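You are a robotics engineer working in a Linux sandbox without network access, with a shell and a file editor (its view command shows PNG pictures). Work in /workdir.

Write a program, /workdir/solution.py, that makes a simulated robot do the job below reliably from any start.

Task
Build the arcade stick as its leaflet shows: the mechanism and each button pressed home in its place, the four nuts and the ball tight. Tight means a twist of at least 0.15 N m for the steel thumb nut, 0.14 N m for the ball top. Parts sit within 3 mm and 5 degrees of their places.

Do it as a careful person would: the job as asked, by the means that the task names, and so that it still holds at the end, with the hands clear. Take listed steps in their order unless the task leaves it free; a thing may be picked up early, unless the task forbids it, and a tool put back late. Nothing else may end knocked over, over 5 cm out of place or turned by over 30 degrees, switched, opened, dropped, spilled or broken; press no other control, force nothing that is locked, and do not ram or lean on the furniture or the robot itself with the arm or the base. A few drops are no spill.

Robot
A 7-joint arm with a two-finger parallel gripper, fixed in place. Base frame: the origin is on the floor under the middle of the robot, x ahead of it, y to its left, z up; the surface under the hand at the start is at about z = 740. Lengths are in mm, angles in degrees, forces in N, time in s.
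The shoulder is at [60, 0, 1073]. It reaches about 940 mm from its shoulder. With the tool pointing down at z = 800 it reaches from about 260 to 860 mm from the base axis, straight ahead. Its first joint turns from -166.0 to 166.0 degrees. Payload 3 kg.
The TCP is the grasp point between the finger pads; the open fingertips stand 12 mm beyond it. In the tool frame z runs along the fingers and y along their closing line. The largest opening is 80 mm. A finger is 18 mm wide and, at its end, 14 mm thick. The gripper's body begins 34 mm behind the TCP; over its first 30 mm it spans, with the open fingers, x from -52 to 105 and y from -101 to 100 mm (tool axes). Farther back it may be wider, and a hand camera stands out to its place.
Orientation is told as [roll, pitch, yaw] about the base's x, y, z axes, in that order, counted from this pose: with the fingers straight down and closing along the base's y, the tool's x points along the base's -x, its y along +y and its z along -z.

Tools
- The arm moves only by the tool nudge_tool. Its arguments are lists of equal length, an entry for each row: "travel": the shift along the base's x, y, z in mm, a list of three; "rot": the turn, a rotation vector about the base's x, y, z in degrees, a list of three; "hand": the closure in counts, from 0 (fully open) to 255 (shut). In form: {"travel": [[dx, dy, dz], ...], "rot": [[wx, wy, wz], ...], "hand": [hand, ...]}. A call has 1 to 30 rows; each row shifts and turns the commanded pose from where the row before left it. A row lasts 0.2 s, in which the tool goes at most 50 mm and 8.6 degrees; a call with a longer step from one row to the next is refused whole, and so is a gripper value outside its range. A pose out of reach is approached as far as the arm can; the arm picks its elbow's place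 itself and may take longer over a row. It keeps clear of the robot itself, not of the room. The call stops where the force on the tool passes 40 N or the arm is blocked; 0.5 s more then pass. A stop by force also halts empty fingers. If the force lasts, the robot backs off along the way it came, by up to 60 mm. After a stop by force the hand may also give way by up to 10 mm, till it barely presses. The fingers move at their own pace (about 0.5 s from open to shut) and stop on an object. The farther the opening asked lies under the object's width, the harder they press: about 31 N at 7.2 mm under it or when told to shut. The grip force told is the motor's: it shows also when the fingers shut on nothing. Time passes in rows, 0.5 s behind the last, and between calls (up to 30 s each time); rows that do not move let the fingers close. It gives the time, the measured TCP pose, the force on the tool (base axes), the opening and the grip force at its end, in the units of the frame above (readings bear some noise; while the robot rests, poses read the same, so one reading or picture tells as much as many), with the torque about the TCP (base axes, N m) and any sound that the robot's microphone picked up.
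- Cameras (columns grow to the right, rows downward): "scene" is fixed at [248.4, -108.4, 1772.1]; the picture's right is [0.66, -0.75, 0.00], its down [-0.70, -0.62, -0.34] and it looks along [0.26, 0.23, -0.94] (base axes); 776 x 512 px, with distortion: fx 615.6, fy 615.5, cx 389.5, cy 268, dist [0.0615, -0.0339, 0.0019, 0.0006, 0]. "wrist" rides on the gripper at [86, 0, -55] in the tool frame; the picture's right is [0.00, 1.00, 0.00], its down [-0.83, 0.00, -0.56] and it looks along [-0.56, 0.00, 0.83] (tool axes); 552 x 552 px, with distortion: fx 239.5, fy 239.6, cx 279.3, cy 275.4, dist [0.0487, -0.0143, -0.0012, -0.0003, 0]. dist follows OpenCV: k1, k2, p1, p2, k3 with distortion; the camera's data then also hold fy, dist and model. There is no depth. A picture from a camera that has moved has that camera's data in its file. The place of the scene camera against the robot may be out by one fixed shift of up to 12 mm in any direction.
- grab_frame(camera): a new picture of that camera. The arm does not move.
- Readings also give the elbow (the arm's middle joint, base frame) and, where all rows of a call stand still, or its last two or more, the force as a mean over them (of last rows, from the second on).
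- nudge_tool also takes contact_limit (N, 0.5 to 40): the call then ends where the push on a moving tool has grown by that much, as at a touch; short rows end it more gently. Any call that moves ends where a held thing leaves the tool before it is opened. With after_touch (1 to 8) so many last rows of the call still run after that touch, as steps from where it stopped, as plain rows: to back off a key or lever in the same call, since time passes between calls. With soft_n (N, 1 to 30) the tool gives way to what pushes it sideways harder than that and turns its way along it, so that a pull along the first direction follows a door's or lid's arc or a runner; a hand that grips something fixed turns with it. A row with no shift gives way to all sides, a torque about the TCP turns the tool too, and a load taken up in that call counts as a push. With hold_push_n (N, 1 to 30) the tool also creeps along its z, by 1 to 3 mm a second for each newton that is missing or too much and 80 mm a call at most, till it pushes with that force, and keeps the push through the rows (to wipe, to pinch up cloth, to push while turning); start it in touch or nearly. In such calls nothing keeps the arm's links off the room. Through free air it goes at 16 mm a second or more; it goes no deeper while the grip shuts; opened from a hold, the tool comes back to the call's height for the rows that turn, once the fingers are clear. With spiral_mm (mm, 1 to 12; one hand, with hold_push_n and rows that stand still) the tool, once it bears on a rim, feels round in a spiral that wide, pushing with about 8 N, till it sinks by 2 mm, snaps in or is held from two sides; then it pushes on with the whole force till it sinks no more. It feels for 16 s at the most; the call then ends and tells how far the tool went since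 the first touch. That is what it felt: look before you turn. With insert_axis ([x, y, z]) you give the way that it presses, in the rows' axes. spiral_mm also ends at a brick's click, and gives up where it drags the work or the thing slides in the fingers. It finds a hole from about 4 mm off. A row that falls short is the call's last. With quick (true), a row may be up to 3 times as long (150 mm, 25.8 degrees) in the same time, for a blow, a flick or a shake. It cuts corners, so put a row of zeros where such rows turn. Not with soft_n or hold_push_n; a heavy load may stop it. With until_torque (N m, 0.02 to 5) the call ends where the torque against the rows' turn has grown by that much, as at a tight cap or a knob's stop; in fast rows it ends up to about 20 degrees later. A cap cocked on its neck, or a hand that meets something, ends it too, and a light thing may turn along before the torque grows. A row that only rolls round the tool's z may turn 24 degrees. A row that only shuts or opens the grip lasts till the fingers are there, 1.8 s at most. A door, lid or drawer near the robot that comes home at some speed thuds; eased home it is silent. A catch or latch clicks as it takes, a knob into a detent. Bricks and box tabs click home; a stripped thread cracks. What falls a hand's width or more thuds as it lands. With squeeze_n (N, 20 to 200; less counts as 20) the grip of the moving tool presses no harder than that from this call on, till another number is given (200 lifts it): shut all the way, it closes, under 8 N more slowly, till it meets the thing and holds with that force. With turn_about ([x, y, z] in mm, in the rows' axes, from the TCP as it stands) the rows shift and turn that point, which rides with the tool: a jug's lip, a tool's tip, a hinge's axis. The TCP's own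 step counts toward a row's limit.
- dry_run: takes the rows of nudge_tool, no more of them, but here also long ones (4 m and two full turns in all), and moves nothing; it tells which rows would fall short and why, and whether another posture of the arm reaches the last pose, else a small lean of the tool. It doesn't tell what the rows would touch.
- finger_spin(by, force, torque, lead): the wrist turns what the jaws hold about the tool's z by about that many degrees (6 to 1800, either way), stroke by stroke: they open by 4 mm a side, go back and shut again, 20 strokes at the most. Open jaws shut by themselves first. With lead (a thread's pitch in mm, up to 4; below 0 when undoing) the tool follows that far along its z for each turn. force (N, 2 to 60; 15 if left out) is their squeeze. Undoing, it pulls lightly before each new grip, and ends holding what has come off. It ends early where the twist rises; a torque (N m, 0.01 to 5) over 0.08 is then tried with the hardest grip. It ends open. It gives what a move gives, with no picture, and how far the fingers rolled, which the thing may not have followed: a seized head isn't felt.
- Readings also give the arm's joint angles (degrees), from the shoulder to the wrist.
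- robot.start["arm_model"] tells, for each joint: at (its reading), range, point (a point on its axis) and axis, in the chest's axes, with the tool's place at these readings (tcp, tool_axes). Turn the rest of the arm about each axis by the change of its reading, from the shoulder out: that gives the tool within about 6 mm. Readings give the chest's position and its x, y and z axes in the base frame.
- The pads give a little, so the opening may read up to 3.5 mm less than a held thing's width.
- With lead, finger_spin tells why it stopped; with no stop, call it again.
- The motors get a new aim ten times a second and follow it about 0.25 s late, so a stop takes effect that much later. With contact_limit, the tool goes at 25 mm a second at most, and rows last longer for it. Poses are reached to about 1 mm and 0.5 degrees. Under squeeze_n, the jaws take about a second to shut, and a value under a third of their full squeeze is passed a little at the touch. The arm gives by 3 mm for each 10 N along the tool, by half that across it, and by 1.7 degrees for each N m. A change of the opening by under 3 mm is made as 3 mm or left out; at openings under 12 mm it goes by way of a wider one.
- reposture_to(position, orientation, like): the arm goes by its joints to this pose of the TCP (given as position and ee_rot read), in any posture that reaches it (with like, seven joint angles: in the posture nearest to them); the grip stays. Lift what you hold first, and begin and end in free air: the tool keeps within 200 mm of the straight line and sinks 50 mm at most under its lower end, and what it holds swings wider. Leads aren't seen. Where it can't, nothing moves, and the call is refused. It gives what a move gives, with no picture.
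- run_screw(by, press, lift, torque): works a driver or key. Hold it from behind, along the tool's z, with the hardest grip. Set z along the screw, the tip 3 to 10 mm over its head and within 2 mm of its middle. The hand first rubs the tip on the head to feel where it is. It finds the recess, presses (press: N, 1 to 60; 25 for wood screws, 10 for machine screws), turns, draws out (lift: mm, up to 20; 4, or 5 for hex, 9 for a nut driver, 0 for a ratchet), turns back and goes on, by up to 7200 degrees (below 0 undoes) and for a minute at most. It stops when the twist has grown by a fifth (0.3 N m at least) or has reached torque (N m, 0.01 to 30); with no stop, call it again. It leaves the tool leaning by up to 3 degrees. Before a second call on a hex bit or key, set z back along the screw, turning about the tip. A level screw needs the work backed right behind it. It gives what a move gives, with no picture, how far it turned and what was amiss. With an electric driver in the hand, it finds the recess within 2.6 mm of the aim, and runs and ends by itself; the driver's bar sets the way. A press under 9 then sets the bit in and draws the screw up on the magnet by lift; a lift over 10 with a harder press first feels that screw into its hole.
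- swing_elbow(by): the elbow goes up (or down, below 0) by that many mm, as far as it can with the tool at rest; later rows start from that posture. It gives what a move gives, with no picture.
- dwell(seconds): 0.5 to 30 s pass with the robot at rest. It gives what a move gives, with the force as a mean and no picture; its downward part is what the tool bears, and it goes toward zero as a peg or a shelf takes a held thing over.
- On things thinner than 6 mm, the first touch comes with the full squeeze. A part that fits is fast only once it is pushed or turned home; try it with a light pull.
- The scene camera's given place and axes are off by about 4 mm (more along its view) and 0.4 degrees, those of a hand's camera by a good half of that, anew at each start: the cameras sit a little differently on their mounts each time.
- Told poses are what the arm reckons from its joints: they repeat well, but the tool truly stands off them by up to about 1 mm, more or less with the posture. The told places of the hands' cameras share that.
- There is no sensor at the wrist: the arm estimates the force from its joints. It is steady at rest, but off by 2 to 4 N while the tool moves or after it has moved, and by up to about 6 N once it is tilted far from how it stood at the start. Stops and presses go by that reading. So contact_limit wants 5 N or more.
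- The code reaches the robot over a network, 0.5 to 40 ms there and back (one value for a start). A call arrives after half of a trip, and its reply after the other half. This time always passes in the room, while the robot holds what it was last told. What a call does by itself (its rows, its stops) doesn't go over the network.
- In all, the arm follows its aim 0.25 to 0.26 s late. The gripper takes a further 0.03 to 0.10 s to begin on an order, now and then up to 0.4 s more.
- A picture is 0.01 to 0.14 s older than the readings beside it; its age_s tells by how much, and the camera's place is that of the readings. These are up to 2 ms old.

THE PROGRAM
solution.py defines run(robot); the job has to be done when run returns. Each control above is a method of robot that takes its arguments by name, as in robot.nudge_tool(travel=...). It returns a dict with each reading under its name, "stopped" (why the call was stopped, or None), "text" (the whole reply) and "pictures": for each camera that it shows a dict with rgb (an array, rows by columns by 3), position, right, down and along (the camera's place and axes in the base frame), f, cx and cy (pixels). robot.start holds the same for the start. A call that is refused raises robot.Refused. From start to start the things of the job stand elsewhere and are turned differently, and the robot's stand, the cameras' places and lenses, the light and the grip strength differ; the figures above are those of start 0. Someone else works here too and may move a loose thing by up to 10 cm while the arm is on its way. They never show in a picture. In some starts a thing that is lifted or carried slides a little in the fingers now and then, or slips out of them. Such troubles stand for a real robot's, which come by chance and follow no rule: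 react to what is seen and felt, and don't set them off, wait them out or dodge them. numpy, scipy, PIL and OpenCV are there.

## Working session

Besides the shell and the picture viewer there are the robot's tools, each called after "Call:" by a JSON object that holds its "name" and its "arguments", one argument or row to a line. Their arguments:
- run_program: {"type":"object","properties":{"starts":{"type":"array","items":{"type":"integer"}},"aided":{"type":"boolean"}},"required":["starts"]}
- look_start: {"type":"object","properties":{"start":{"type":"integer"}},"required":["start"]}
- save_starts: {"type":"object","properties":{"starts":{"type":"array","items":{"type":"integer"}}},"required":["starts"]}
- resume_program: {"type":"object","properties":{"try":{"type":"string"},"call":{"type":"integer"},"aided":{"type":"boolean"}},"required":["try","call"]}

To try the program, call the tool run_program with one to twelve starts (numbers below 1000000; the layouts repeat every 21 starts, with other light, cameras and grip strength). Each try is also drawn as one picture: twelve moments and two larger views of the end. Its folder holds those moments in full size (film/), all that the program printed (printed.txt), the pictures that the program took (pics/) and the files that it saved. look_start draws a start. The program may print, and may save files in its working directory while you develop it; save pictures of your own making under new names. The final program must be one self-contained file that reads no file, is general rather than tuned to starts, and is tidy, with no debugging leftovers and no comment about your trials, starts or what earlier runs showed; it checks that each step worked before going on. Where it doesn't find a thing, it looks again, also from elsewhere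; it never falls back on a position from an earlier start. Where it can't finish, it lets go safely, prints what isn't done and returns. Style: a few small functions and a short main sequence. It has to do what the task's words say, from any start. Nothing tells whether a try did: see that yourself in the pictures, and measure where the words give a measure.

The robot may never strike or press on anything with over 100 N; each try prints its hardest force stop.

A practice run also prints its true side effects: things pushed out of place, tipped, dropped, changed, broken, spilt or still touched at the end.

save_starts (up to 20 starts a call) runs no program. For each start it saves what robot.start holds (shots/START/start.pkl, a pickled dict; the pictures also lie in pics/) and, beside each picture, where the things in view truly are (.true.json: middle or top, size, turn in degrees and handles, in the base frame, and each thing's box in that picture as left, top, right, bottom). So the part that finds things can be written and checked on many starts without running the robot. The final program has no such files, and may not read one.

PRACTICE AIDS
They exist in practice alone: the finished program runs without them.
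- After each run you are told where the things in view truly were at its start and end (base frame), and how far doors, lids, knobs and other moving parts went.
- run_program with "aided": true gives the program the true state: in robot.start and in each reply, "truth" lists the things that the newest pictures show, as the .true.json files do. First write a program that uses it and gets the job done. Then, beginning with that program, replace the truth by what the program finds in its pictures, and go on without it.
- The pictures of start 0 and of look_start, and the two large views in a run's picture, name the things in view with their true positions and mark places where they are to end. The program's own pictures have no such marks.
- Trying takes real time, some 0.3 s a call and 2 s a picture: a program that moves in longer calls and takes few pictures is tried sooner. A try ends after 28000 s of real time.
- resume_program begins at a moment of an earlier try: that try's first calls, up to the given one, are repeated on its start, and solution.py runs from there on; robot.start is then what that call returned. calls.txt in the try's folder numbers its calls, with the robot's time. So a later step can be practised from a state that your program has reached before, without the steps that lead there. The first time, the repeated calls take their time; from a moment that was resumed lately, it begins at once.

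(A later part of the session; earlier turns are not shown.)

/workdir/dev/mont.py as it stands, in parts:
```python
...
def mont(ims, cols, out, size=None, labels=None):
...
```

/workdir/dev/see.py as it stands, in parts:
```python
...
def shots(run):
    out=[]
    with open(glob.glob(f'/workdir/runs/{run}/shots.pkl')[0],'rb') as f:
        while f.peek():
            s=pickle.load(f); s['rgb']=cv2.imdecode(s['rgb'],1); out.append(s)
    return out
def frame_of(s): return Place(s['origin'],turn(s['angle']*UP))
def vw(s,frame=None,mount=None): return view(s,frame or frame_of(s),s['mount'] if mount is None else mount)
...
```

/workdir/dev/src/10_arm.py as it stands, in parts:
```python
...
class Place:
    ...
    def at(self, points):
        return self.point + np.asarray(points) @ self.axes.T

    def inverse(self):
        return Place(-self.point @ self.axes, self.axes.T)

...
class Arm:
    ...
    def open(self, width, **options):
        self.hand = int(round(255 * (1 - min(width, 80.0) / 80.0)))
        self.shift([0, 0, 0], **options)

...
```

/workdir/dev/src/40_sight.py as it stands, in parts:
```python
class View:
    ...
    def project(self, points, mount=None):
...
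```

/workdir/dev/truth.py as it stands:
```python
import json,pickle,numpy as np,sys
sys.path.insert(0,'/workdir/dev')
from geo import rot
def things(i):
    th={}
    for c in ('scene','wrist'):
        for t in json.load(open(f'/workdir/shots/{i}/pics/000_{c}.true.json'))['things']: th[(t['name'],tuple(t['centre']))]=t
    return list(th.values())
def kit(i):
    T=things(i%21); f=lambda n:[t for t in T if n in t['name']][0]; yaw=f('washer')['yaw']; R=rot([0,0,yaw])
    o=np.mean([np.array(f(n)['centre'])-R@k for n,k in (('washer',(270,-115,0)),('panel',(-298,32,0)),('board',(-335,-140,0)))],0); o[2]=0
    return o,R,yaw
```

```bash
cd /workdir; cat dev/src/80_job.py dev/src/99_dev.py dev/t.py dev/rec.py dev/build.sh
```

```text
def over_seat(bench, step):
    """Brings the held part over its seat, true to how it sits in the fingers; gives the tool's pose at the seat."""
    held, arm, blocks, options = bench.held, bench.arm, bench.obstacles(), []
    for angle in range(0, 360, 180 if held.part.yaws else 15) if held.part is not PANEL else [0]:
        seat = step.seat @ Place([0, 0, 0], turn(angle * UP))
        pose = arm.unwound(tool_pose(seat @ held.place.inverse()))
        room = min(15, gaps(tool_place(pose).at(HAND), blocks).min())
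        if bench.reaches(pose):
            options.append((0.05 * abs(pose[5] - arm.easy_yaw(pose)) + 12 * bench.mishaps_near(pose) - room, seat, pose))
    if not options:
        raise OutOfReach(f"the seat of the {held.part.name} is out of reach")
    _, seat, pose = min(options, key=lambda option: option[0])
    bench.travel(raised(pose_for(held, seat, pose), step.lead))
    if has_slid(bench) and held.part.waist:
        raise Failed(f"the {held.part.name} has slid in the fingers")
    pose = pose_for(bench.held, seat, arm.pose)
    arm.settle(raised(pose, step.lead), 0.3)
    return pose


def push(arm, force, **options):
    arm.rows(np.zeros((8, 3)), np.zeros((8, 3)), hold_push_n=force, **options)
    log('   push', arm.pose[:3], arm.reply['contact_force'], extra(arm))


def put_in(bench, step):
    """Lowers the held part into its seat, feeling round for the way in if it lands on something, and lets go."""
    arm, pose = bench.arm, over_seat(bench, step)
    touch = 30 if step.part is BALL else 6      # to back off from the shaft would draw the mechanism out of its clips
    for spiral in (2, 4, None):
        height = lower(bench, pose, 3.5 - step.short, touch)
        log('   lowered', round(height, 1), arm.pose[:2] - pose[:2], arm.reply['contact_force'], arm.reply['stopped'] is not None)
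        if height < step.short:
            bench.placed = [Thing(step.part, Place(height * UP) @ step.seat)]
            release(bench)
            return
        if spiral:
            push(arm, 9, spiral_mm=spiral)
    bench.shunned.append(pose)
    raise Failed(f"the {step.part.name} did not go into its seat")


def press_home(bench, step):
    """Presses on the part's top with the shut fingers, till it is heard and felt to be home."""
    arm, home = bench.arm, step.seat.at([0, 0, step.part.height + 12])
    arm.shut()
    yaw = arm.pose[5] if np.linalg.norm((arm.pose[:3] - home)[:2]) < 10 else arm.easy_yaw(home)
    bench.travel(bench.free_above(pose_at(home, yaw), 5))
    arm.clip = None
    arm.shift((home[2] - 3 - arm.pose[2]) * UP, step=2.0, contact_limit=6)
    for force in (22, 30):
        if arm.clip != "snap":
            push(arm, force, soft_n=2)
    height = arm.pose[2] - home[2]
    arm.shift(24 * UP, step=6.0)
    if abs(height) > (2.5 if arm.clip == "snap" else 0.9):
        raise Failed(f"the {step.part.name} did not go home")


def get_round(bench, step, rise):
    """Brings the open fingers round the part at its seat; gives the point at which they hold it once it is home."""
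    arm, part = bench.arm, step.part
    point = np.r_[bench.placed[0].place.point[:2], step.seat.at(part.grip)[2]]
    yaw = arm.pose[5] if np.linalg.norm((arm.pose[:3] - point)[:2]) < 10 else arm.easy_yaw(point)
    poise(bench, pose_at(point + rise * UP, yaw), part.width + part.spare)
    close_in(bench, pose_at(point + rise * UP, yaw))
    return point


def wring(arm, part, point, squeeze, push_down):
    """Turns the part on till the pads slip on it; gives the twist that it bore. A push adds to the pads' hold."""
    middle = arm.easy_yaw(point)
    arm.settle(pose_at(point + push_down / 2 * UP, np.clip(arm.pose[5], middle - 120, middle + 140)))
    if not -5 < arm.shut(squeeze) - part.width < 2:
        raise Failed(f"the {part.name} is not on its thread")
    arm.shift(-push_down * UP, step=2.0)
    arm.rows(np.zeros((24, 3)), [-UP] * 24)
    borne = arm.reply["moment"][2]
    arm.shift(push_down * UP)
    arm.open(part.width + part.spare, squeeze_n=200)
    log('   wring', borne, arm.reply["moment"][2], '=', round(borne - arm.reply["moment"][2], 2), arm.pose[:3])
    return borne - arm.reply["moment"][2]


def screw_tight(bench, step, squeeze=200, push_down=7, strokes=4, twist=0.08):
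    """Runs the part down its thread till the twist rises, and then wrings it with all that the grip will carry.
    One reading of the twist is rough, so it takes the sum of several to tell that the part holds."""
    arm, part, point, twists = bench.arm, step.part, get_round(bench, step, 3), []
    for spell in range(6):
        arm.settle(pose_at(point + 3 * UP, arm.pose[5]))
        risen = arm.note(bench.robot.finger_spin(by=1800, force=15, torque=0.15, lead=1.0))["stopped"]
        log('   spin', arm.pose[:3], extra(arm), arm.reply['finger_force'])
        arm.open(part.width + part.spare, squeeze_n=200)
        if risen or spell:
            twists += [wring(arm, part, point, squeeze, push_down) for _ in range(strokes)]
        if sum(twists[-2 * strokes:]) > twist * strokes:
            arm.shift((part.height - part.grip[2] + 22) * UP, step=6.0)
            return
    raise Failed(f"the {part.name} did not get tight")


def unscrew(bench, step):
    """Undoes the part and lifts it off its thread."""
    arm, part, point = bench.arm, step.part, get_round(bench, step, 1)
    for stroke in range(6):
        arm.open(part.width + part.spare)
        arm.move(pose_at(point + (1 + 0.72 * stroke) * UP, arm.easy_yaw(point) - 130))
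        arm.shut()
        arm.rows([0.06 * UP] * 12, [22 * UP] * 12)
    bench.held, bench.placed = Thing(part, tool_place(pose_at(part.grip, 0)).inverse()), []
    if not arm.shift(16 * UP, step=2.0, contact_limit=6):
        bench.placed = [release(bench)]


def fasten_ball(bench, step):
    """Screws the ball tight. If that levers the mechanism out of its clips, the ball has to come off again."""
    if bench.arm.clip != "pop":
        screw_tight(bench, step, squeeze=20, push_down=0, strokes=1, twist=0.19)
    if bench.arm.clip == "pop":
        unscrew(bench, step)
        raise Failed("the mechanism came out of its clips")


# lead: the height over its seat from which a part is lowered; short: how far over it the fingers may let go;
# mark: the shape and place of something on the case, by which to take aim first.
Step = namedtuple("Step", "part seat lead short fasten mark", defaults=[None, None])
MECHANISM_SEAT, PANEL_SEAT = Place([*STICK, FLOOR - 0.8], turn(90 * UP)), Place([0, 0, RIM])
STEPS = [Step(MECHANISM, MECHANISM_SEAT, 24, 3.2, press_home),
         Step(BOARD, Place([48, 0, 24.5]), 20, 2.2),
         Step(PANEL, PANEL_SEAT, 50, 2.2),
         *[Step(NUT, Place([x, y, TOP]), 18, 7.5, screw_tight, (STUD, Place([x, y, TOP]))) for x, y in STUDS],
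         *[Step(BUTTONS[colour], Place([x, y, TOP - 25]), 36, 15.5, press_home, None if i % 3 else (ARTWORK, PANEL_SEAT))
           for i, (colour, x, y) in enumerate(BUTTON_HOLES)],
         Step(SLEEVE, Place([*STICK, 55]), 58, 2.2, None, (ARTWORK, PANEL_SEAT)),
         Step(WASHER, Place([*STICK, TOP]), 46, 7.5),
         Step(BALL, Place([*STICK, 96.5]), 18, 6.5, fasten_ball)]


def at_seat(bench, step, skew=0):
    """The part as it shows at its seat, or None."""
    part, seat = step.part, step.seat
    shape = part.shape if PANEL in bench.wanted else part.shape.above(TOP - seat.point[2])
    views = bench.look_round(seat.at(part.middle), 70 + part.radius / 2 + part.height / 2, skew=skew)
    fits = [fit(shape, views, Place(rise * UP) @ seat, (2, 2, 3, 3, 3, 3)) for rise in np.arange(0, step.short + 6, 4)]
    place, match, _ = max(fits, key=lambda result: result[1] - 0.005 * (result[0].point - seat.point)[2])
    log('  at seat', round(match, 2), place.point - seat.point, round(place.tilt, 1), round(wrap(place.yaw - seat.yaw), 1))
    return Thing(part, place) if match > (0.75 if part is NUT else 0.55) else None     # a bare stud is much like a nut


def sits(thing, step, rise=3.0):
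    """Whether the thing stands straight in its seat, or no more than so far over it. The case may have crept a little."""
    if thing is None:
        return False
    offset = thing.place.at(step.part.middle) - step.seat.at(step.part.middle)
    return np.linalg.norm(offset[:2]) < 7 and offset[2] < rise and thing.place.tilt < 5


def free_hand(bench):
    """Backs off, and sets down what the hand still holds."""
    arm = bench.arm
    if not still_held(bench):
        bench.held = None
        arm.open(arm.width + 6, squeeze_n=200)
    if not arm.shift(25 * UP, step=4.0, contact_limit=15) and bench.held:
        bench.placed = [release(bench)]
    if bench.held:
        set_down(bench)


def recover(bench, step):
    """After a mishap: frees the hand, and finds out where the part has got to."""
    free_hand(bench)
    if bench.placed:
        thing = at_seat(bench, step, skew=45)
        bench.placed = [thing] if sits(thing, step, step.short + 3 if step.fasten else 3) else []
        bench.loose += [thing] if thing and not bench.placed else []
    if not bench.placed and len(bench.loose) < len(bench.wanted):
        take_stock(bench)


def build_in(bench, step):
    """Fetches a part, puts it in and fastens it; tries again till it is felt and seen to be home."""
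    for attempt in range(7):
        try:
            if attempt:
                recover(bench, step)
            if not bench.placed:
                if bench.arm.clip == "pop" and MECHANISM not in bench.wanted:
                    press_home(bench, STEPS[0])
                if step.mark:
                    follow_case(bench, *step.mark)
                fetch(bench, step.part)
                put_in(bench, step)
            if step.fasten:
                step.fasten(bench, step)
            if sits(at_seat(bench, step), step):
                bench.built, bench.placed = bench.built + [Thing(step.part, step.seat)], []
                return bench.wanted.remove(step.part)
            log('  NOT HOME')
        except (Failed, bench.robot.Refused) as trouble:
            log('  TROUBLE', trouble, bench.arm.pose, extra(bench.arm), bench.arm.width)
            print(f"Trouble with the {step.part.name}: {trouble}.")
    raise Failed(f"the {step.part.name} could not be built in")


def run(robot):
    bench = Bench(robot)
    try:
        glimpse_kit(bench)
        measure_kit(bench)
        take_stock(bench)
        for step in STEPS:
            build_in(bench, step)
    except (Failed, robot.Refused) as trouble:
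        print(f"Stopped: {trouble}. Not done: {', '.join(part.name for part in bench.wanted)}.")
    else:
        print("The arcade stick is built.")
    with suppress(Failed, robot.Refused):
        free_hand(bench)


FOUND = []
np.set_printoptions(precision=1, suppress=True, linewidth=170)
def show(p): return f'{p.point} T{p.tilt:.1f} az{bearing(p.axes[:,2]):.0f} yaw{p.yaw:.1f}'
def extra(a):
    return ' | '.join(l[:70] for l in a.reply['text'].split('\n') if l.split(':')[0] not in ('t','position','ee_rot','contact_force','moment','width','finger_force','joint angles','elbow','chest position','chest axes','stops so far') and not l.startswith('joints allow') and 'mean' not in l)
def log(*a):
    with open('log.txt', 'a') as f: print(*a, file=f)
def note_held(bench, what, match, old, new):
    part, truth = bench.held.part, ''
    if getattr(bench.robot, 'truth', None):
        want = (bench.arm.table @ tool_place(bench.arm.pose) @ bench.held.place).at([0, 0, part.height / 2])
        t = min(bench.robot.truth, key=lambda t: np.linalg.norm(t['centre'] - want))
        if np.linalg.norm(t['centre'] - want) < 25:
            truth = f"true {(t['centre'] - want) @ bench.arm.frame @ tool_axes(bench.arm.pose)} T{t['tilt']}/{(tool_place(bench.arm.pose) @ bench.held.place).tilt:.0f}"
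    log('   ' + what, round(match, 2), new.at(part.middle) - old.at(part.middle), np.degrees(Rotation.from_matrix(new.axes @ old.axes.T).as_rotvec()), 'w', bench.arm.width, truth)
def run(robot):
    import time, traceback
    robot = Recorder(robot); bench = robot.bench = Bench(robot); t0 = time.time(); k = -1
    try:
        robot.tag = 'kit'; glimpse_kit(bench); measure_kit(bench)
        log('kit', bench.arm.origin, round(bench.arm.angle, 2), np.round(bench.mount, 2).tolist())
        robot.tag = 'survey'; take_stock(bench)
        for k, step in enumerate(STEPS[:LAST]):
            log('step', k, step.part.name, 'call', robot.n, 't', bench.arm.reply['t'], 'wall', time.strftime('%H:%M:%S'), 'cpu', round(time.process_time())); robot.tag = f'{k}'
            build_in(bench, step)
        log('DONE', robot.n, bench.arm.reply['t'], bench.arm.clip)
    except Exception as e:
        log('FAILED', traceback.format_exc(), bench.arm.pose, extra(bench.arm)); print('FAILED', k, e)
    with suppress(Failed, robot.Refused): free_hand(bench)
LAST = 18


import pickle
class Recorder:
    """dev only: keeps every wrist picture with the state in which it was taken"""
    def __init__(self, robot):
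        self._robot, self.start, self.Refused, self.tag, self.n, self.bench, self.truth = robot, robot.start, robot.Refused, '', 0, None, None
    def __getattr__(self, name):
        call = getattr(self._robot, name)
        def run(**k):
            r = call(**k); self.n += 1
            if r.get('truth'): self.truth = r['truth']
            if self.bench and 'position' in r:
                a = self.bench.arm; opts = {n: v for n, v in k.items() if n not in ('travel', 'rot', 'hand', 'like', 'position', 'orientation')}
                with open('calls.log', 'a') as f: print(self.n, r['t'], name[:5], len(k.get('travel', [])), opts or '', (np.array(r['position']) - a.origin) @ a.frame, r['ee_rot'], 'w', r['width'], 'F', np.array(r['contact_force']) @ a.frame, 'M', r['moment'], (r['stopped'] or '')[:90], file=f)
            if 'heard:' in r.get('text', ''): log('   ~', name, re.findall(r'heard:.*', r['text']))
            if name == 'grab_frame' and k['camera'] == 'wrist' and self.bench:
                a = self.bench.arm; pic = dict(r['pictures']['wrist'])
                pic['rgb'] = cv2.imencode('.png', pic['rgb'])[1]
                pic.update(tag=self.tag, call=self.n, pose=a.pose, width=a.width, origin=a.origin, angle=a.angle, truth=r.get('truth'), mount=self.bench.mount)
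                B = self.bench; pic['held'] = B.held and (B.held.part.name, B.held.place.point, B.held.place.axes); pic['loose'] = [(t.part.name, t.place.point, t.place.axes) for t in B.loose]
                with open('shots.pkl', 'ab') as f: pickle.dump(pic, f)
            return r
        return run
#!/bin/bash
# usage: build.sh [test file]  (a test file overrides run)
cd /workdir; cat dev/src/*.py > solution.py; for f in "$@"; do cat $f >> solution.py; done; python3 -m py_compile solution.py
```

```bash
cd /workdir; cat dev/see.py dev/data.py dev/state.py dev/ed.py dev/why.sh; ls runs | tail -50; ls runs/042_start12
```

```text
"""offline helpers on top of the built sources"""
import glob,pickle,sys,time
sys.path.insert(0,'/workdir/dev')
for _f in sorted(glob.glob('/workdir/dev/src/*.py')): exec(compile(open(_f).read(),_f,'exec'))
from mont import mont
import truth as TR
np.set_printoptions(precision=2,suppress=True,linewidth=170)
def load(run): return pickle.load(open(glob.glob(f'/workdir/runs/{run}*/shots.pkl')[0],'rb'))
KIT0=Place([585,170,740],turn([0,0,-90]))
def kitframe(i):
    o,R,yaw=TR.kit(i); return Place([o[0],o[1],740],R)
NOM=Place([86,0,-55],np.array([[0,1,0],[-.8266,0,-.5628],[-.5628,0,.8266]]).T)
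def view(pic,frame=KIT0,mount=np.zeros(6)):
    if 'pose' in pic:
        tool=frame.inverse()@Place(pic['origin'],turn(pic['angle']*UP))@tool_place(pic['pose'])
    else:
        tool=View(pic,frame).camera@NOM.inverse()
    v=View(pic,frame,mount,(tool,pic.get('width',80))); v.tool=tool; v.rgb=pic['rgb']; return v
def draw(shape,v,place,z=4,pad=12,size=None,faces=False):
    e=shape.edges_from(v.eye(place),400); uv=v.project(place.at(e[:,:3])); ok=v.free[v.cells(uv)]>0
    g=uv[(uv>0).all(1)&(uv<v.size).all(1)]
    if not len(g): return v.rgb[::2,::2].copy()
    c=(g.min(0)+g.max(0))/2; h=(g.max(0)-g.min(0)).max()/2+pad
    if size: z=size/(2*h)
    M=np.array([[z,0,z*(h-c[0])],[0,z,z*(h-c[1])]]); im=cv2.warpAffine(v.rgb,M,(int(2*h*z+.5),)*2,flags=cv2.INTER_CUBIC)
    for p,o in zip(uv,ok): cv2.circle(im,tuple(np.round(((p-c+h)*z)*16).astype(int)),16,(255,0,255) if o else (0,255,255),-1,cv2.LINE_AA,4)
    return im
def show(p): return f'{p.point} tilt {p.tilt:.1f} az {bearing(p.axes[:,2]):.0f} yaw {p.yaw:.2f}'
def shots(run):
    out=[]
    with open(glob.glob(f'/workdir/runs/{run}/shots.pkl')[0],'rb') as f:
        while f.peek():
            s=pickle.load(f); s['rgb']=cv2.imdecode(s['rgb'],1); out.append(s)
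    return out
def frame_of(s): return Place(s['origin'],turn(s['angle']*UP))
def vw(s,frame=None,mount=None): return view(s,frame or frame_of(s),s['mount'] if mount is None else mount)
class Fake:
    def __init__(s,i): s.start=pickle.load(open(f'/workdir/shots/{i}/start.pkl','rb'))
def bench_at(i):
    b=Bench(Fake(i)); k=kitframe(i); b.arm.origin,b.arm.angle=k.point,k.yaw; return b
"""takes(run): for each grip: part, place, the shots that belong to it (exec after see.py)"""
P={s.part.name:s.part for s in STEPS}
def takes(run):
    S=shots(run); out=[]
    for i,s in enumerate(S):
        if s['held'] and not S[i-1]['held']:
            part=P[s['held'][0]]; c=[Place(p,a) for n,p,a in S[i-1]['loose'] if n==part.name]
            place=min(c,key=lambda p:np.linalg.norm(p.point-s['pose'][:3])); n=4 if part is BALL else 2
            j=i+1
            while j<len(S) and S[j]['held']: j+=1
            out.append(dict(run=run,part=part,place=place,exam=S[i-1-n:i-1],poised=S[i-1],taken=s,held=S[i+1:j],after=S[j:j+2]))
    return out
def runs(n): return [d.split('/')[-1]+'/..' [:0] for d in sorted(glob.glob(f'/workdir/runs/{n}_start*'))]
def true_of(s,point):
    f=frame_of(s); T=[(np.linalg.norm(f.inverse().at(t['centre'])-point),t) for t in s['truth'] or []]
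    d,t=min(T,key=lambda x:x[0]) if T else (99,None)
    return (f.inverse().at(t['centre']),t['tilt']) if d<15 else None
"""bench_of(run, index): the bench as it was at a shot (exec after see.py, data.py)"""
def bench_of(run, index=-1, S=None):
    S = S or shots(run); s = S[index]; i = int(run.split('start')[1]) % 21
    b = Bench(Fake(i)); b.arm.origin, b.arm.angle = s['origin'], s['angle']; b.mount = s['mount']
    k = int(s['tag']) if s['tag'].isdigit() else 0
    b.built = [Thing(st.part, st.seat) for st in STEPS[:k]]; b.wanted = [st.part for st in STEPS[k:]]
    b.loose = [Thing(P[n], Place(p, a)) for n, p, a in s['loose']]
    b.held = s['held'] and Thing(P[s['held'][0]], Place(*s['held'][1:]))
    return b
def log(*a): print(*a)
def sub(f, a, b):
    f='/workdir/dev/src/'+f; s=open(f).read(); assert s.count(a)==1, (f,a,s.count(a)); open(f,'w').write(s.replace(a,b))
def between(f, a, b, new):
    f='/workdir/dev/src/'+f; s=open(f).read(); i=s.index(a); j=s.index(b,i+1) if b else len(s); open(f,'w').write(s[:i]+new+s[j:])
#!/bin/bash
# usage: why.sh RUN  -> troubles of all starts of a run
cd /workdir; for d in runs/$1_start*; do echo "== $d $(grep '^step' $d/log.txt | tail -1 | cut -c1-80)"; grep -E '^step|TROUBLE|NOT HOME|missing \[.+\]|pop|crack|thud' $d/log.txt | awk '/^step/{s=$2;next}{print s": "$0}' | cut -c1-${2:-130} | awk '{k=$0; gsub(/[-0-9. ]+/,"",k); if(k!=p)print; p=k}' | head -${3:-12}; done
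027_start13
027_start14
027_start15
027_start17
027_start18
027_start2
027_start7
027_start8
027_start9
028_start14
029_start14
030_start14
031_start1
031_start11
031_start12
031_start17
031_start23
031_start24
031_start25
031_start26
031_start27
031_start30
031_start34
031_start37
032_start1
033_start1
034_start1
035_start1
036_start1
037_start23
038_start23
039_start23
040_start1
041_start0
041_start11
041_start19
041_start3
041_start6
042_start1
042_start11
042_start12
042_start41
042_start42
042_start44
042_start45
042_start46
042_start49
042_start51
042_start57
042_start58
calls.log
calls.txt
film
film.png
log.txt
pics
printed.txt
shots.pkl
solution.py
```

```bash
cd /workdir; cat runs/042_start12/log.txt | cut -c1-220; grep -n -i "red\|ball" runs/042_start51/log.txt | cut -c1-200 | head -40
```

```text
mount match 0.95
leaflet 0.79 [-22.3 162.    0. ] -0.7
kit [399.8 499.4 740. ] -44.93 [-1.42, 1.29, 3.24, -0.05, 0.06, 0.04]
stock 18 missing []
step 0 joystick mechanism call 34 t 54.1 wall 01:54:58 cpu 29
  examine joystick mechanism 0.77 0.77 2 [-197.3 -178.5   38.8] T96.3 az-16 yaw74.4 [-0.2  0.6  1.1]
  take joystick mechanism [-197.  -178.5   37.6] T95.0 az-16 yaw74.3 (array([-142.3, -193.9,   32.6,    0. ,  -20. ,  164.2]), 29, -7)
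   poised 0.81 1
   set down 0 [-199.9 -149.7   67.7    0.    75.3  225. ]
   held 0.67  0.76 [ 3.9  0.2 -2.7] [ 0.8 -0.7 -0.6] w 8.3 true [-1.   0.2 -0.7] T1/0
   touch 0.6
  examine joystick mechanism 0.93 0.93 2 [-200.8 -150.3   11.9] T0.2 az33 yaw135.6 [-1.  -0.3  0.4]
  take joystick mechanism [-200.8 -150.2   10.7] T0.0 az33 yaw135.5 (array([-200.8, -150.2,   72.7,    0. ,   -0. ,  135.5]), 29, -104)
   poised 0.86 1
  TROUBLE a move was stopped: stopped in row 10: the held thing left the tool; the commanded pose is now the measured one [-69.5  -3.5 144.7  -0.3  -0.   89.6] stopped in row 10: the held thing left the tool; the command
stock 18 missing []
  examine joystick mechanism 0.62 0.62 2 [ 95.1 186.   27. ] T95.1 az110 yaw-160.3 [-2.6  5.7 -1.1]
stock 17 missing ['joystick mechanism']
stock2 18 missing []
  examine joystick mechanism 0.59 0.6 2 [ 91.9 192.2  36.9] T122.7 az171 yaw-10.9 [  5.8 -15.5  13.2]
stock 18 missing []
stock2 17 missing ['joystick mechanism']
stock 18 missing []
stock2 18 missing []
  examine joystick mechanism 0.57 0.57 2 [ 89.9 193.1  43. ] T116.4 az164 yaw-15.1 [  3.9 -13.   20.5]
  take joystick mechanism [ 90.  193.   41.5] T116.0 az165 yaw-15.0 None
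  TROUBLE there is no way to take the joystick mechanism upright [ 71.9 134.8 147.   -0.3  -0.1 224.7]  6.1
  examine joystick mechanism 0.62 0.66 2 [ 84.3 170.9  32.2] T118.9 az86 yaw178.9 [  9.4 -11.9 -10.1]
  take joystick mechanism [ 84.3 170.9  32.2] T118.9 az86 yaw178.9 None
  TROUBLE there is no way to take the joystick mechanism upright [ 76.3 146.9 200.8  -0.1  -0.1  -0.5]  12.2
  examine joystick mechanism 0.66 0.67 2 [ 86.4 168.4  45.5] T117.1 az103 yaw-175.2 [-2.2 -2.5 13.8]
  take joystick mechanism [ 86.5 168.1  45.9] T116.0 az103 yaw-174.8 None
  TROUBLE there is no way to take the joystick mechanism upright [ 84.5 134.8 191.3   0.    0.3 178.8]  17.9
  examine joystick mechanism 0.69 0.69 2 [ 87.5 169.8  46.9] T116.8 az101 yaw-177.1 [1.4 1.7 0.7]
  take joystick mechanism [ 87.6 169.6  46.8] T116.0 az101 yaw-176.9 None
  TROUBLE there is no way to take the joystick mechanism upright [ 81.7 132.4 170.7   0.1   0.   -1.1]  24.0
  examine joystick mechanism 0.69 0.69 2 [ 89.1 169.5  47.8] T117.5 az102 yaw-177.1 [ 1.4 -0.3  0.7]
  take joystick mechanism [ 89.  169.1  47.8] T116.0 az102 yaw-177.0 None
  TROUBLE there is no way to take the joystick mechanism upright [ 83.8 134.3 170.9   0.    0.1 178.9]  30.1
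  examine joystick mechanism 0.69 0.69 2 [ 85.3 169.   48.3] T116.0 az102 yaw-177.1 [-3.7 -0.1  0.5]
  take joystick mechanism [ 85.4 169.1  48.2] T116.0 az102 yaw-177.0 None
  TROUBLE there is no way to take the joystick mechanism upright [ 84.9 133.1 172.4   0.    0.   -1.3]  35.8
FAILED Traceback (most recent call last):
  File "solution.py", line 1641, in run
    build_in(bench, step)
    ~~~~~~~~^^^^^^^^^^^^^
  File "solution.py", line 1574, in build_in
    raise Failed(f"the {step.part.name} could not be built in")
<run_path>.Failed: the joystick mechanism could not be built in
 [ 84.9 133.1 172.4   0.    0.   -1.3] 
16:   lowered 1.3 [-0.1  0.7] [-1.5, -0.2, 1.6] True
25:   lowered -0.5 [0.4 0.5] [1.2, 0.0, 1.9] False
32:   lowered -0.1 [0.4 0.4] [0.2, 0.4, -1.3] True
40:   lowered 5.0 [-0.1  0.2] [0.7, 0.7, 1.5] True
54:   lowered 4.5 [ 0.1 -0. ] [-0.8, 0.8, 1.3] True
75:   lowered 5.2 [-0.1  0. ] [-0.8, 1.0, 2.6] True
91:   lowered 5.5 [-0.3 -0.1] [0.5, -0.9, 0.8] True
105:   lowered 12.4 [ 0.3 -0.4] [-0.1, 0.4, 0.6] False
109:step 8 red button call 539 t 1355.5 wall 02:15:41 cpu 59
110:  examine red button 0.87 0.87 2 [324.1  -9.1  13. ] T0.6 az-20 yaw-0.1 [-0.4 -1.   0.2]
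111:  take red button [324.3  -9.2  13. ] T0.0 az-20 yaw-0.2 (array([324.3,  -9.2,  47. ,   0. ,  -0. , 120. ]), 45, -106)
114:   lowered 12.6 [-0. -0.] [0.1, 0.1, 1.3] False
123:   lowered 11.6 [0.1 0.5] [0.2, 0.2, 1.1] False
127:step 10 red button call 598 t 1447.2 wall 02:16:40 cpu 66
129:  examine red button 0.84 0.84 2 [ 327.8 -159.9    5.5] T0.3 az-150 yaw-0.0 [-0.5 -2.1 -1.4]
130:  take red button [ 327.8 -160.     5.4] T0.0 az-150 yaw-0.2 (array([ 327.8, -160. ,   39.4,   -0. ,   -0. ,  105. ]), 45, -106)
132:  TROUBLE the red button did not come up [ 327.5 -160.5   55.7    0.4    0.   104.8] stopped in row 4: the held thing left the tool; the commanded pose is  0.0
134:  examine red button 0.83 0.83 2 [ 327.4 -159.5    5.4] T0.7 az-95 yaw-0.2 [-0.4  0.2  0. ]
135:  take red button [ 327.3 -159.7    5.5] T0.0 az85 yaw-0.2 (array([ 327.3, -159.7,   39.5,    0. ,    0. ,  135. ]), 45, -106)
138:   lowered 12.2 [0.3 0.6] [0.9, 0.0, 1.4] False
141:  TROUBLE the red button did not go home [  7.    5.9 112.1   0.2   0.1 150.2]  0.0
145:  TROUBLE the red button did not go home [  7.3   7.2 110.7   0.1   0.4  55.3]  0.0
149:  TROUBLE the red button did not go home [  6.5   5.8 111.8   0.2  -0.1 235. ]  0.0
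153:  TROUBLE the red button did not go home [  6.6   6.1 110.9  -0.1  -0.   55. ]  0.0
157:  TROUBLE the red button did not go home [  7.2   5.4 110.8   0.   -0.2 234.4]  0.0
161:  TROUBLE the red button did not go home [  7.1   4.9 111.6   0.1   0.1  54.9]  0.0
168:<run_path>.Failed: the red button could not be built in
```

View /workdir/runs/042_start12/film.png

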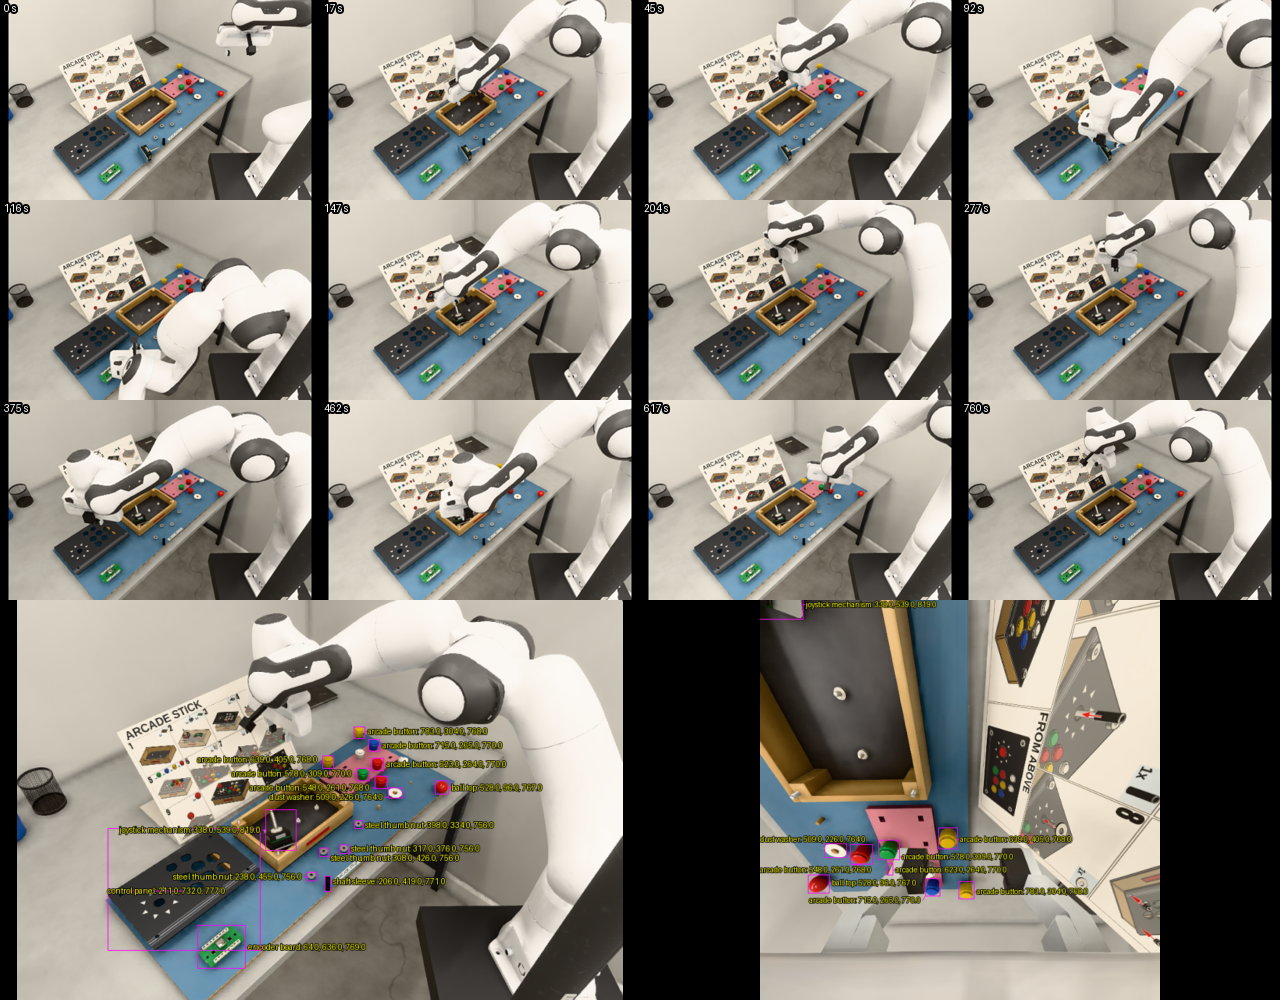

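```bash
cd /workdir; sed -n 55,80p runs/042_start12/calls.log | cut -c1-220; grep -c . runs/042_start12/calls.log
```

```text
75 148.1 nudge 1 {'squeeze_n': 200} [-69.7  -3.8 144.4] [-0.3, 0.0, 44.8] w 6.1 F [-0.1 -0.5 -0.5] M [-0.06, 0.09, -0.11] 
76 150.0 nudge 7 {'contact_limit': 15} [-69.2  -3.9 169.8] [-0.3, 0.0, 44.8] w 6.1 F [ 0.3 -1.1  0.3] M [-0.08, 0.07, -0.04] 
77 152.6 nudge 10  [-290.8  -50.1  230.2] [0.1, -0.1, 63.9] w 6.1 F [ 0.5 -0.5 -0.1] M [-0.08, 0.05, -0.06] 
78 155.2 repos 0  [-289.7  -49.6  230. ] [0.1, -0.1, -13.3] w 6.1 F [-0.6 -0.3 -0.3] M [-0.12, 0.06, -0.1] 
80 160.3 repos 0  [-290.3  -50.4  230.5] [0.0, 0.1, 166.5] w 6.1 F [-0.2 -1.5  0. ] M [-0.06, -0.03, -0.18] 
82 162.8 nudge 9  [  1.2 -29.5 229.7] [0.0, -0.3, 142.0] w 6.1 F [0.  0.3 0.2] M [-0.21, 0.14, -0.09] 
83 163.7 nudge 2  [ -1.2 -30.2 229.8] [0.1, 0.3, 141.4] w 6.1 F [ 0.2 -1.1 -0.5] M [0.04, 0.0, -0.06] 
85 164.6 nudge 1  [  0.5 -29.7 230.4] [0.0, 0.3, 141.4] w 6.1 F [-0.6 -0.2 -0.8] M [-0.17, 0.04, -0.06] 
86 169.6 repos 0  [  0.  -30.3 230. ] [-0.1, 0.1, -38.2] w 6.1 F [-0.  -0.6  0. ] M [0.03, 0.04, -0.15] 
88 172.3 nudge 10  [329.9   0.2 230. ] [0.2, 0.0, -67.3] w 6.1 F [ 1.2 -1.9  0.8] M [0.15, -0.01, -0.04] 
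89 173.3 repos 0  [329.4   0.1 229.8] [-0.2, 0.0, -67.3] w 6.1 F [-0.4 -0.8 -0.1] M [-0.03, -0.05, -0.14] 
91 178.4 repos 0  [329.6  -0.2 229.8] [-0.1, -0.1, 112.6] w 6.1 F [-0.  -0.3 -0.3] M [-0.16, 0.1, -0.12] 
93 204.0 nudge 8  [ 90.4 120.5 229.8] [0.3, 0.2, 133.7] w 6.1 F [ 0.3 -0.7 -0.2] M [-0.05, -0.05, -0.1] 
94 205.3 nudge 4  [ 90.  120.8 143. ] [0.0, -0.2, 133.7] w 6.1 F [-0.3 -1.6  0.4] M [0.01, -0.15, -0.15] 
96 210.3 repos 0  [ 89.7 120.6 143.2] [0.1, 0.0, -46.5] w 6.1 F [-0.1 -2.1  0.8] M [0.08, -0.1, -0.09] 
98 217.6 nudge 16  [-289.9  -50.2  229.4] [-0.2, 0.0, -13.4] w 6.1 F [ 0.5 -0.6  0.3] M [0.08, 0.05, -0.08] 
99 218.7 repos 0  [-290.1  -50.4  229.6] [-0.1, 0.1, -13.4] w 6.1 F [1.  0.3 0.7] M [-0.04, 0.09, -0.04] 
101 223.8 repos 0  [-290.   -49.9  229.6] [0.2, 0.0, 166.6] w 6.1 F [ 0.7 -1.6  0.1] M [0.15, 0.05, -0.11] 
103 226.2 nudge 9  [  0.3 -30.  230.1] [0.1, -0.1, 141.6] w 6.1 F [ 0.1 -1.2 -0.4] M [-0.03, 0.08, -0.12] 
105 231.4 repos 0  [ -0.  -29.4 230.3] [0.0, -0.1, -38.3] w 6.1 F [-0.2  0.1 -0.5] M [-0.19, 0.03, -0.03] 
107 234.0 nudge 10  [330.1  -0.8 230.3] [0.2, 0.4, -67.4] w 6.1 F [ 0.6 -0.1  1.1] M [0.01, 0.14, -0.12] 
108 235.3 repos 0  [329.8  -0.5 229.8] [0.0, -0.2, -67.3] w 6.1 F [-0.5 -0.4 -0.8] M [-0.06, -0.04, -0.04] 
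110 240.4 repos 0  [330.1  -0.3 230.1] [0.1, 0.1, 112.8] w 6.1 F [-0.4 -0.6  0.3] M [-0.19, 0.01, -0.16] 
112 261.0 nudge 6  [ 430.1 -109.6  230.4] [-0.2, 0.1, 140.6] w 6.1 F [-0.1  0.8 -0.4] M [-0.2, 0.19, -0.15] 
113 261.9 nudge 2  [ 430.  -110.   179.6] [0.0, -0.1, 140.5] w 6.1 F [0.1 0.3 1.1] M [-0.1, 0.14, -0.1] 
115 267.0 repos 0  [ 430.  -109.9  179.5] [0.0, -0.1, -39.5] w 6.1 F [ 1.1 -0.6  0.8] M [0.09, 0.2, -0.05] 
184
```

```bash
cd /workdir; cat > /tmp/a.py <<'E'
exec(open('/workdir/dev/see.py').read()); exec(open('/workdir/dev/data.py').read())
S=shots('042_start12')
for i,s in enumerate(S[:45]):
    f=frame_of(s); m=[t for t in s['truth'] or [] if 'mech' in t['name']]
    print(i,s['call'],s['pose'].round(),s['held'] and s['held'][0], m and (f.inverse().at(m[0]['centre']),m[0]['tilt']))
print([t for t in S[20]['truth'] if 'mech' in t['name']])
E
python3 /tmp/a.py; cat dev/mont.py
```

```text
0 3 [394. 114. 369.   0.  -0.  -0.] None (array([156., 475.,  35.]), 94)
1 7 [  0.  -1. 249.   0.   0.  90.] None (array([-146.79, -184.85,   35.  ]), 94)
2 11 [  0.   1. 196.   0.  -0.   0.] None (array([-155.36, -186.62,   35.  ]), 94)
3 14 [  0.  -1. 125.   0.   0.  90.] None (array([-155.36, -186.62,   35.  ]), 94)
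4 17 [ -0.  -0. 195.   0.   0. 180.] None (array([-155.36, -186.62,   35.  ]), 94)
5 20 [ -1.  -0. 125.   0.  -0. 270.] None (array([-155.36, -186.62,   35.  ]), 94)
6 23 [-290.  -50.  230.   -0.    0.  212.] None (array([-155.36, -189.45,   35.  ]), 94)
7 25 [-290.  -50.  230.    0.   -0.   32.] None (array([-155.36, -189.45,   35.  ]), 94)
8 27 [  0. -30. 230.   0.   0.   6.] None (array([-155.36, -189.45,   35.  ]), 94)
9 29 [  0. -30. 230.   0.   0. 187.] None (array([-155.36, -189.45,   35.  ]), 94)
10 32 [330.   0. 230.  -0.  -0. 158.] None (array([-155.36, -189.45,   35.  ]), 94)
11 34 [330.  -0. 230.   0.  -0. -22.] None (array([-155.36, -189.45,   35.  ]), 94)
12 38 [-182. -183.  122.    0.   -0.   29.] None (array([-155.36, -189.45,   35.  ]), 94)
13 40 [-182. -184.  122.    0.    0.  209.] None (array([-155.36, -189.45,   35.  ]), 94)
14 45 [-142. -194.   84.    0.  -20.  164.] None (array([-155.36, -189.45,   35.  ]), 94)
15 52 [-200. -150.   88.    0.   75.  225.] joystick mechanism (array([-200.57, -151.21,   72.  ]), 1)
16 58 [-200. -150.  114.    0.   -0.  209.] None (array([-199.87, -150.5 ,   53.  ]), 0)
17 62 [-200. -150.  114.    0.   -0.   29.] None (array([-199.87, -150.5 ,   53.  ]), 0)
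18 66 [-201. -150.  112.    0.    0.  135.] None (array([-199.87, -150.5 ,   53.  ]), 0)
19 79 [-290.  -50.  230.    0.   -0.   32.] None (array([-71.72, -15.6 ,  79.  ]), 34)
20 81 [-290.  -50.  230.    0.    0.  211.] None (array([-71.72, -15.6 ,  79.  ]), 34)
21 84 [ -1. -30. 230.   0.   0. 186.] None (array([-71.72, -15.6 ,  79.  ]), 34)
22 87 [  0. -30. 230.  -0.   0.   7.] None (array([-71.72, -15.6 ,  79.  ]), 34)
23 90 [329.   0. 230.  -0.   0. -22.] None (array([-71.72, -15.6 ,  79.  ]), 34)
24 92 [330.  -0. 230.  -0.  -0. 158.] None (array([-71.72, -15.6 ,  79.  ]), 34)
25 95 [ 90. 121. 143.   0.  -0. 179.] None (array([-71.72, -15.6 ,  79.  ]), 34)
26 97 [ 90. 121. 143.   0.  -0.  -2.] None (array([-71.72, -15.6 ,  79.  ]), 34)
27 100 [-290.  -50.  230.   -0.    0.   32.] None (array([-71.72, -15.6 ,  79.  ]), 34)
28 102 [-290.  -50.  230.    0.    0.  212.] None (array([-71.72, -15.6 ,  79.  ]), 34)
29 104 [  0. -30. 230.   0.  -0. 187.] None (array([-71.72, -15.6 ,  79.  ]), 34)
30 106 [ -0. -29. 230.   0.  -0.   7.] None (array([-71.72, -15.6 ,  79.  ]), 34)
31 109 [330.  -1. 230.   0.  -0. -22.] None (array([-71.72, -15.6 ,  79.  ]), 34)
32 111 [330.  -0. 230.   0.   0. 158.] None (array([-71.72, -15.6 ,  79.  ]), 34)
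33 114 [ 430. -110.  180.    0.   -0.  185.] None (array([-71.72, -15.6 ,  79.  ]), 34)
34 116 [ 430. -110.  180.    0.   -0.    5.] None (array([-71.72, -15.6 ,  79.  ]), 34)
35 118 [400. 110. 180.  -0.  -0.  16.] None (array([-71.72, -15.6 ,  79.  ]), 34)
36 120 [400. 111. 179.   0.   0. 196.] None (array([-71.72, -15.6 ,  79.  ]), 34)
37 123 [140.  70. 181.  -0.   0. 274.] None (array([-71.72, -15.6 ,  79.  ]), 34)
38 126 [140.  70. 180.   0.   0.  94.] None (array([-71.72, -15.6 ,  79.  ]), 34)
39 128 [-140.   71.  179.   -0.   -0.   87.] None (array([-71.72, -15.6 ,  79.  ]), 34)
40 130 [-140.   70.  179.   -0.    0.  267.] None (array([-71.72, -15.6 ,  79.  ]), 34)
41 132 [-353.   37.  180.    0.   -0.  252.] None (array([-71.72, -15.6 ,  79.  ]), 34)
42 134 [-353.   38.  180.    0.    0.   72.] None (array([-71.72, -15.6 ,  79.  ]), 34)
43 136 [-380. -130.  180.   -0.   -0.   82.] None (array([-71.72, -15.6 ,  79.  ]), 34)
44 138 [-380. -130.  180.    0.   -0.  262.] None (array([-71.72, -15.6 ,  79.  ]), 34)
[{'name': 'joystick mechanism', 'centre': [338.0, 539.0, 819.0], 'size': [52.0, 90.0, 84.0], 'yaw': 115.0, 'tilt': 34, 'foot_top_z': [759.0, 879.0]}]
import sys, pickle, numpy as np, cv2
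def mont(ims, cols, out, size=None, labels=None):
    if size: ims=[cv2.resize(i,(size,int(size*i.shape[0]/i.shape[1])),interpolation=cv2.INTER_CUBIC if size>i.shape[1] else cv2.INTER_AREA) for i in ims]
    h=max(i.shape[0] for i in ims); w=max(i.shape[1] for i in ims); rows=-(-len(ims)//cols)
    W=np.zeros((rows*h,cols*w,3),np.uint8)
    for k,i in enumerate(ims):
        i=np.ascontiguousarray(i).copy()
        if labels: cv2.putText(i,str(labels[k]),(3,14),0,0.5,(255,0,255),1,cv2.LINE_AA)
        W[(k//cols)*h:(k//cols)*h+i.shape[0],(k%cols)*w:(k%cols)*w+i.shape[1]]=i
    cv2.imwrite(out,W[...,::-1])
if __name__=='__main__':
    S=pickle.load(open(sys.argv[1]+'/shots.pkl','rb')); idx=[int(i) for i in sys.argv[2].split(',')]
    mont([S[i]['rgb'] for i in idx], int(sys.argv[3]), '/tmp/v.png', int(sys.argv[4]) if len(sys.argv)>4 else None, [f"{i} {S[i].get('tag','')}" for i in idx])
```

```bash
cd /workdir; cat > /tmp/a.py <<'E'
exec(open('/workdir/dev/see.py').read()); exec(open('/workdir/dev/data.py').read())
S=shots('042_start12')
ims=[]
for i in (21,22,38,39,40,19):
    v=vw(S[i]); c=v.project(np.array([-70,-10,50.])).astype(int); 
    im=cv2.copyMakeBorder(S[i]['rgb'],150,150,150,150,cv2.BORDER_CONSTANT); c=np.clip(c+150,110,740)
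    ims.append(im[c[1]-110:c[1]+110,c[0]-110:c[0]+110])
mont(ims,3,'/tmp/v.png',400)
E
python3 /tmp/a.py
```

```text
(no output)
```

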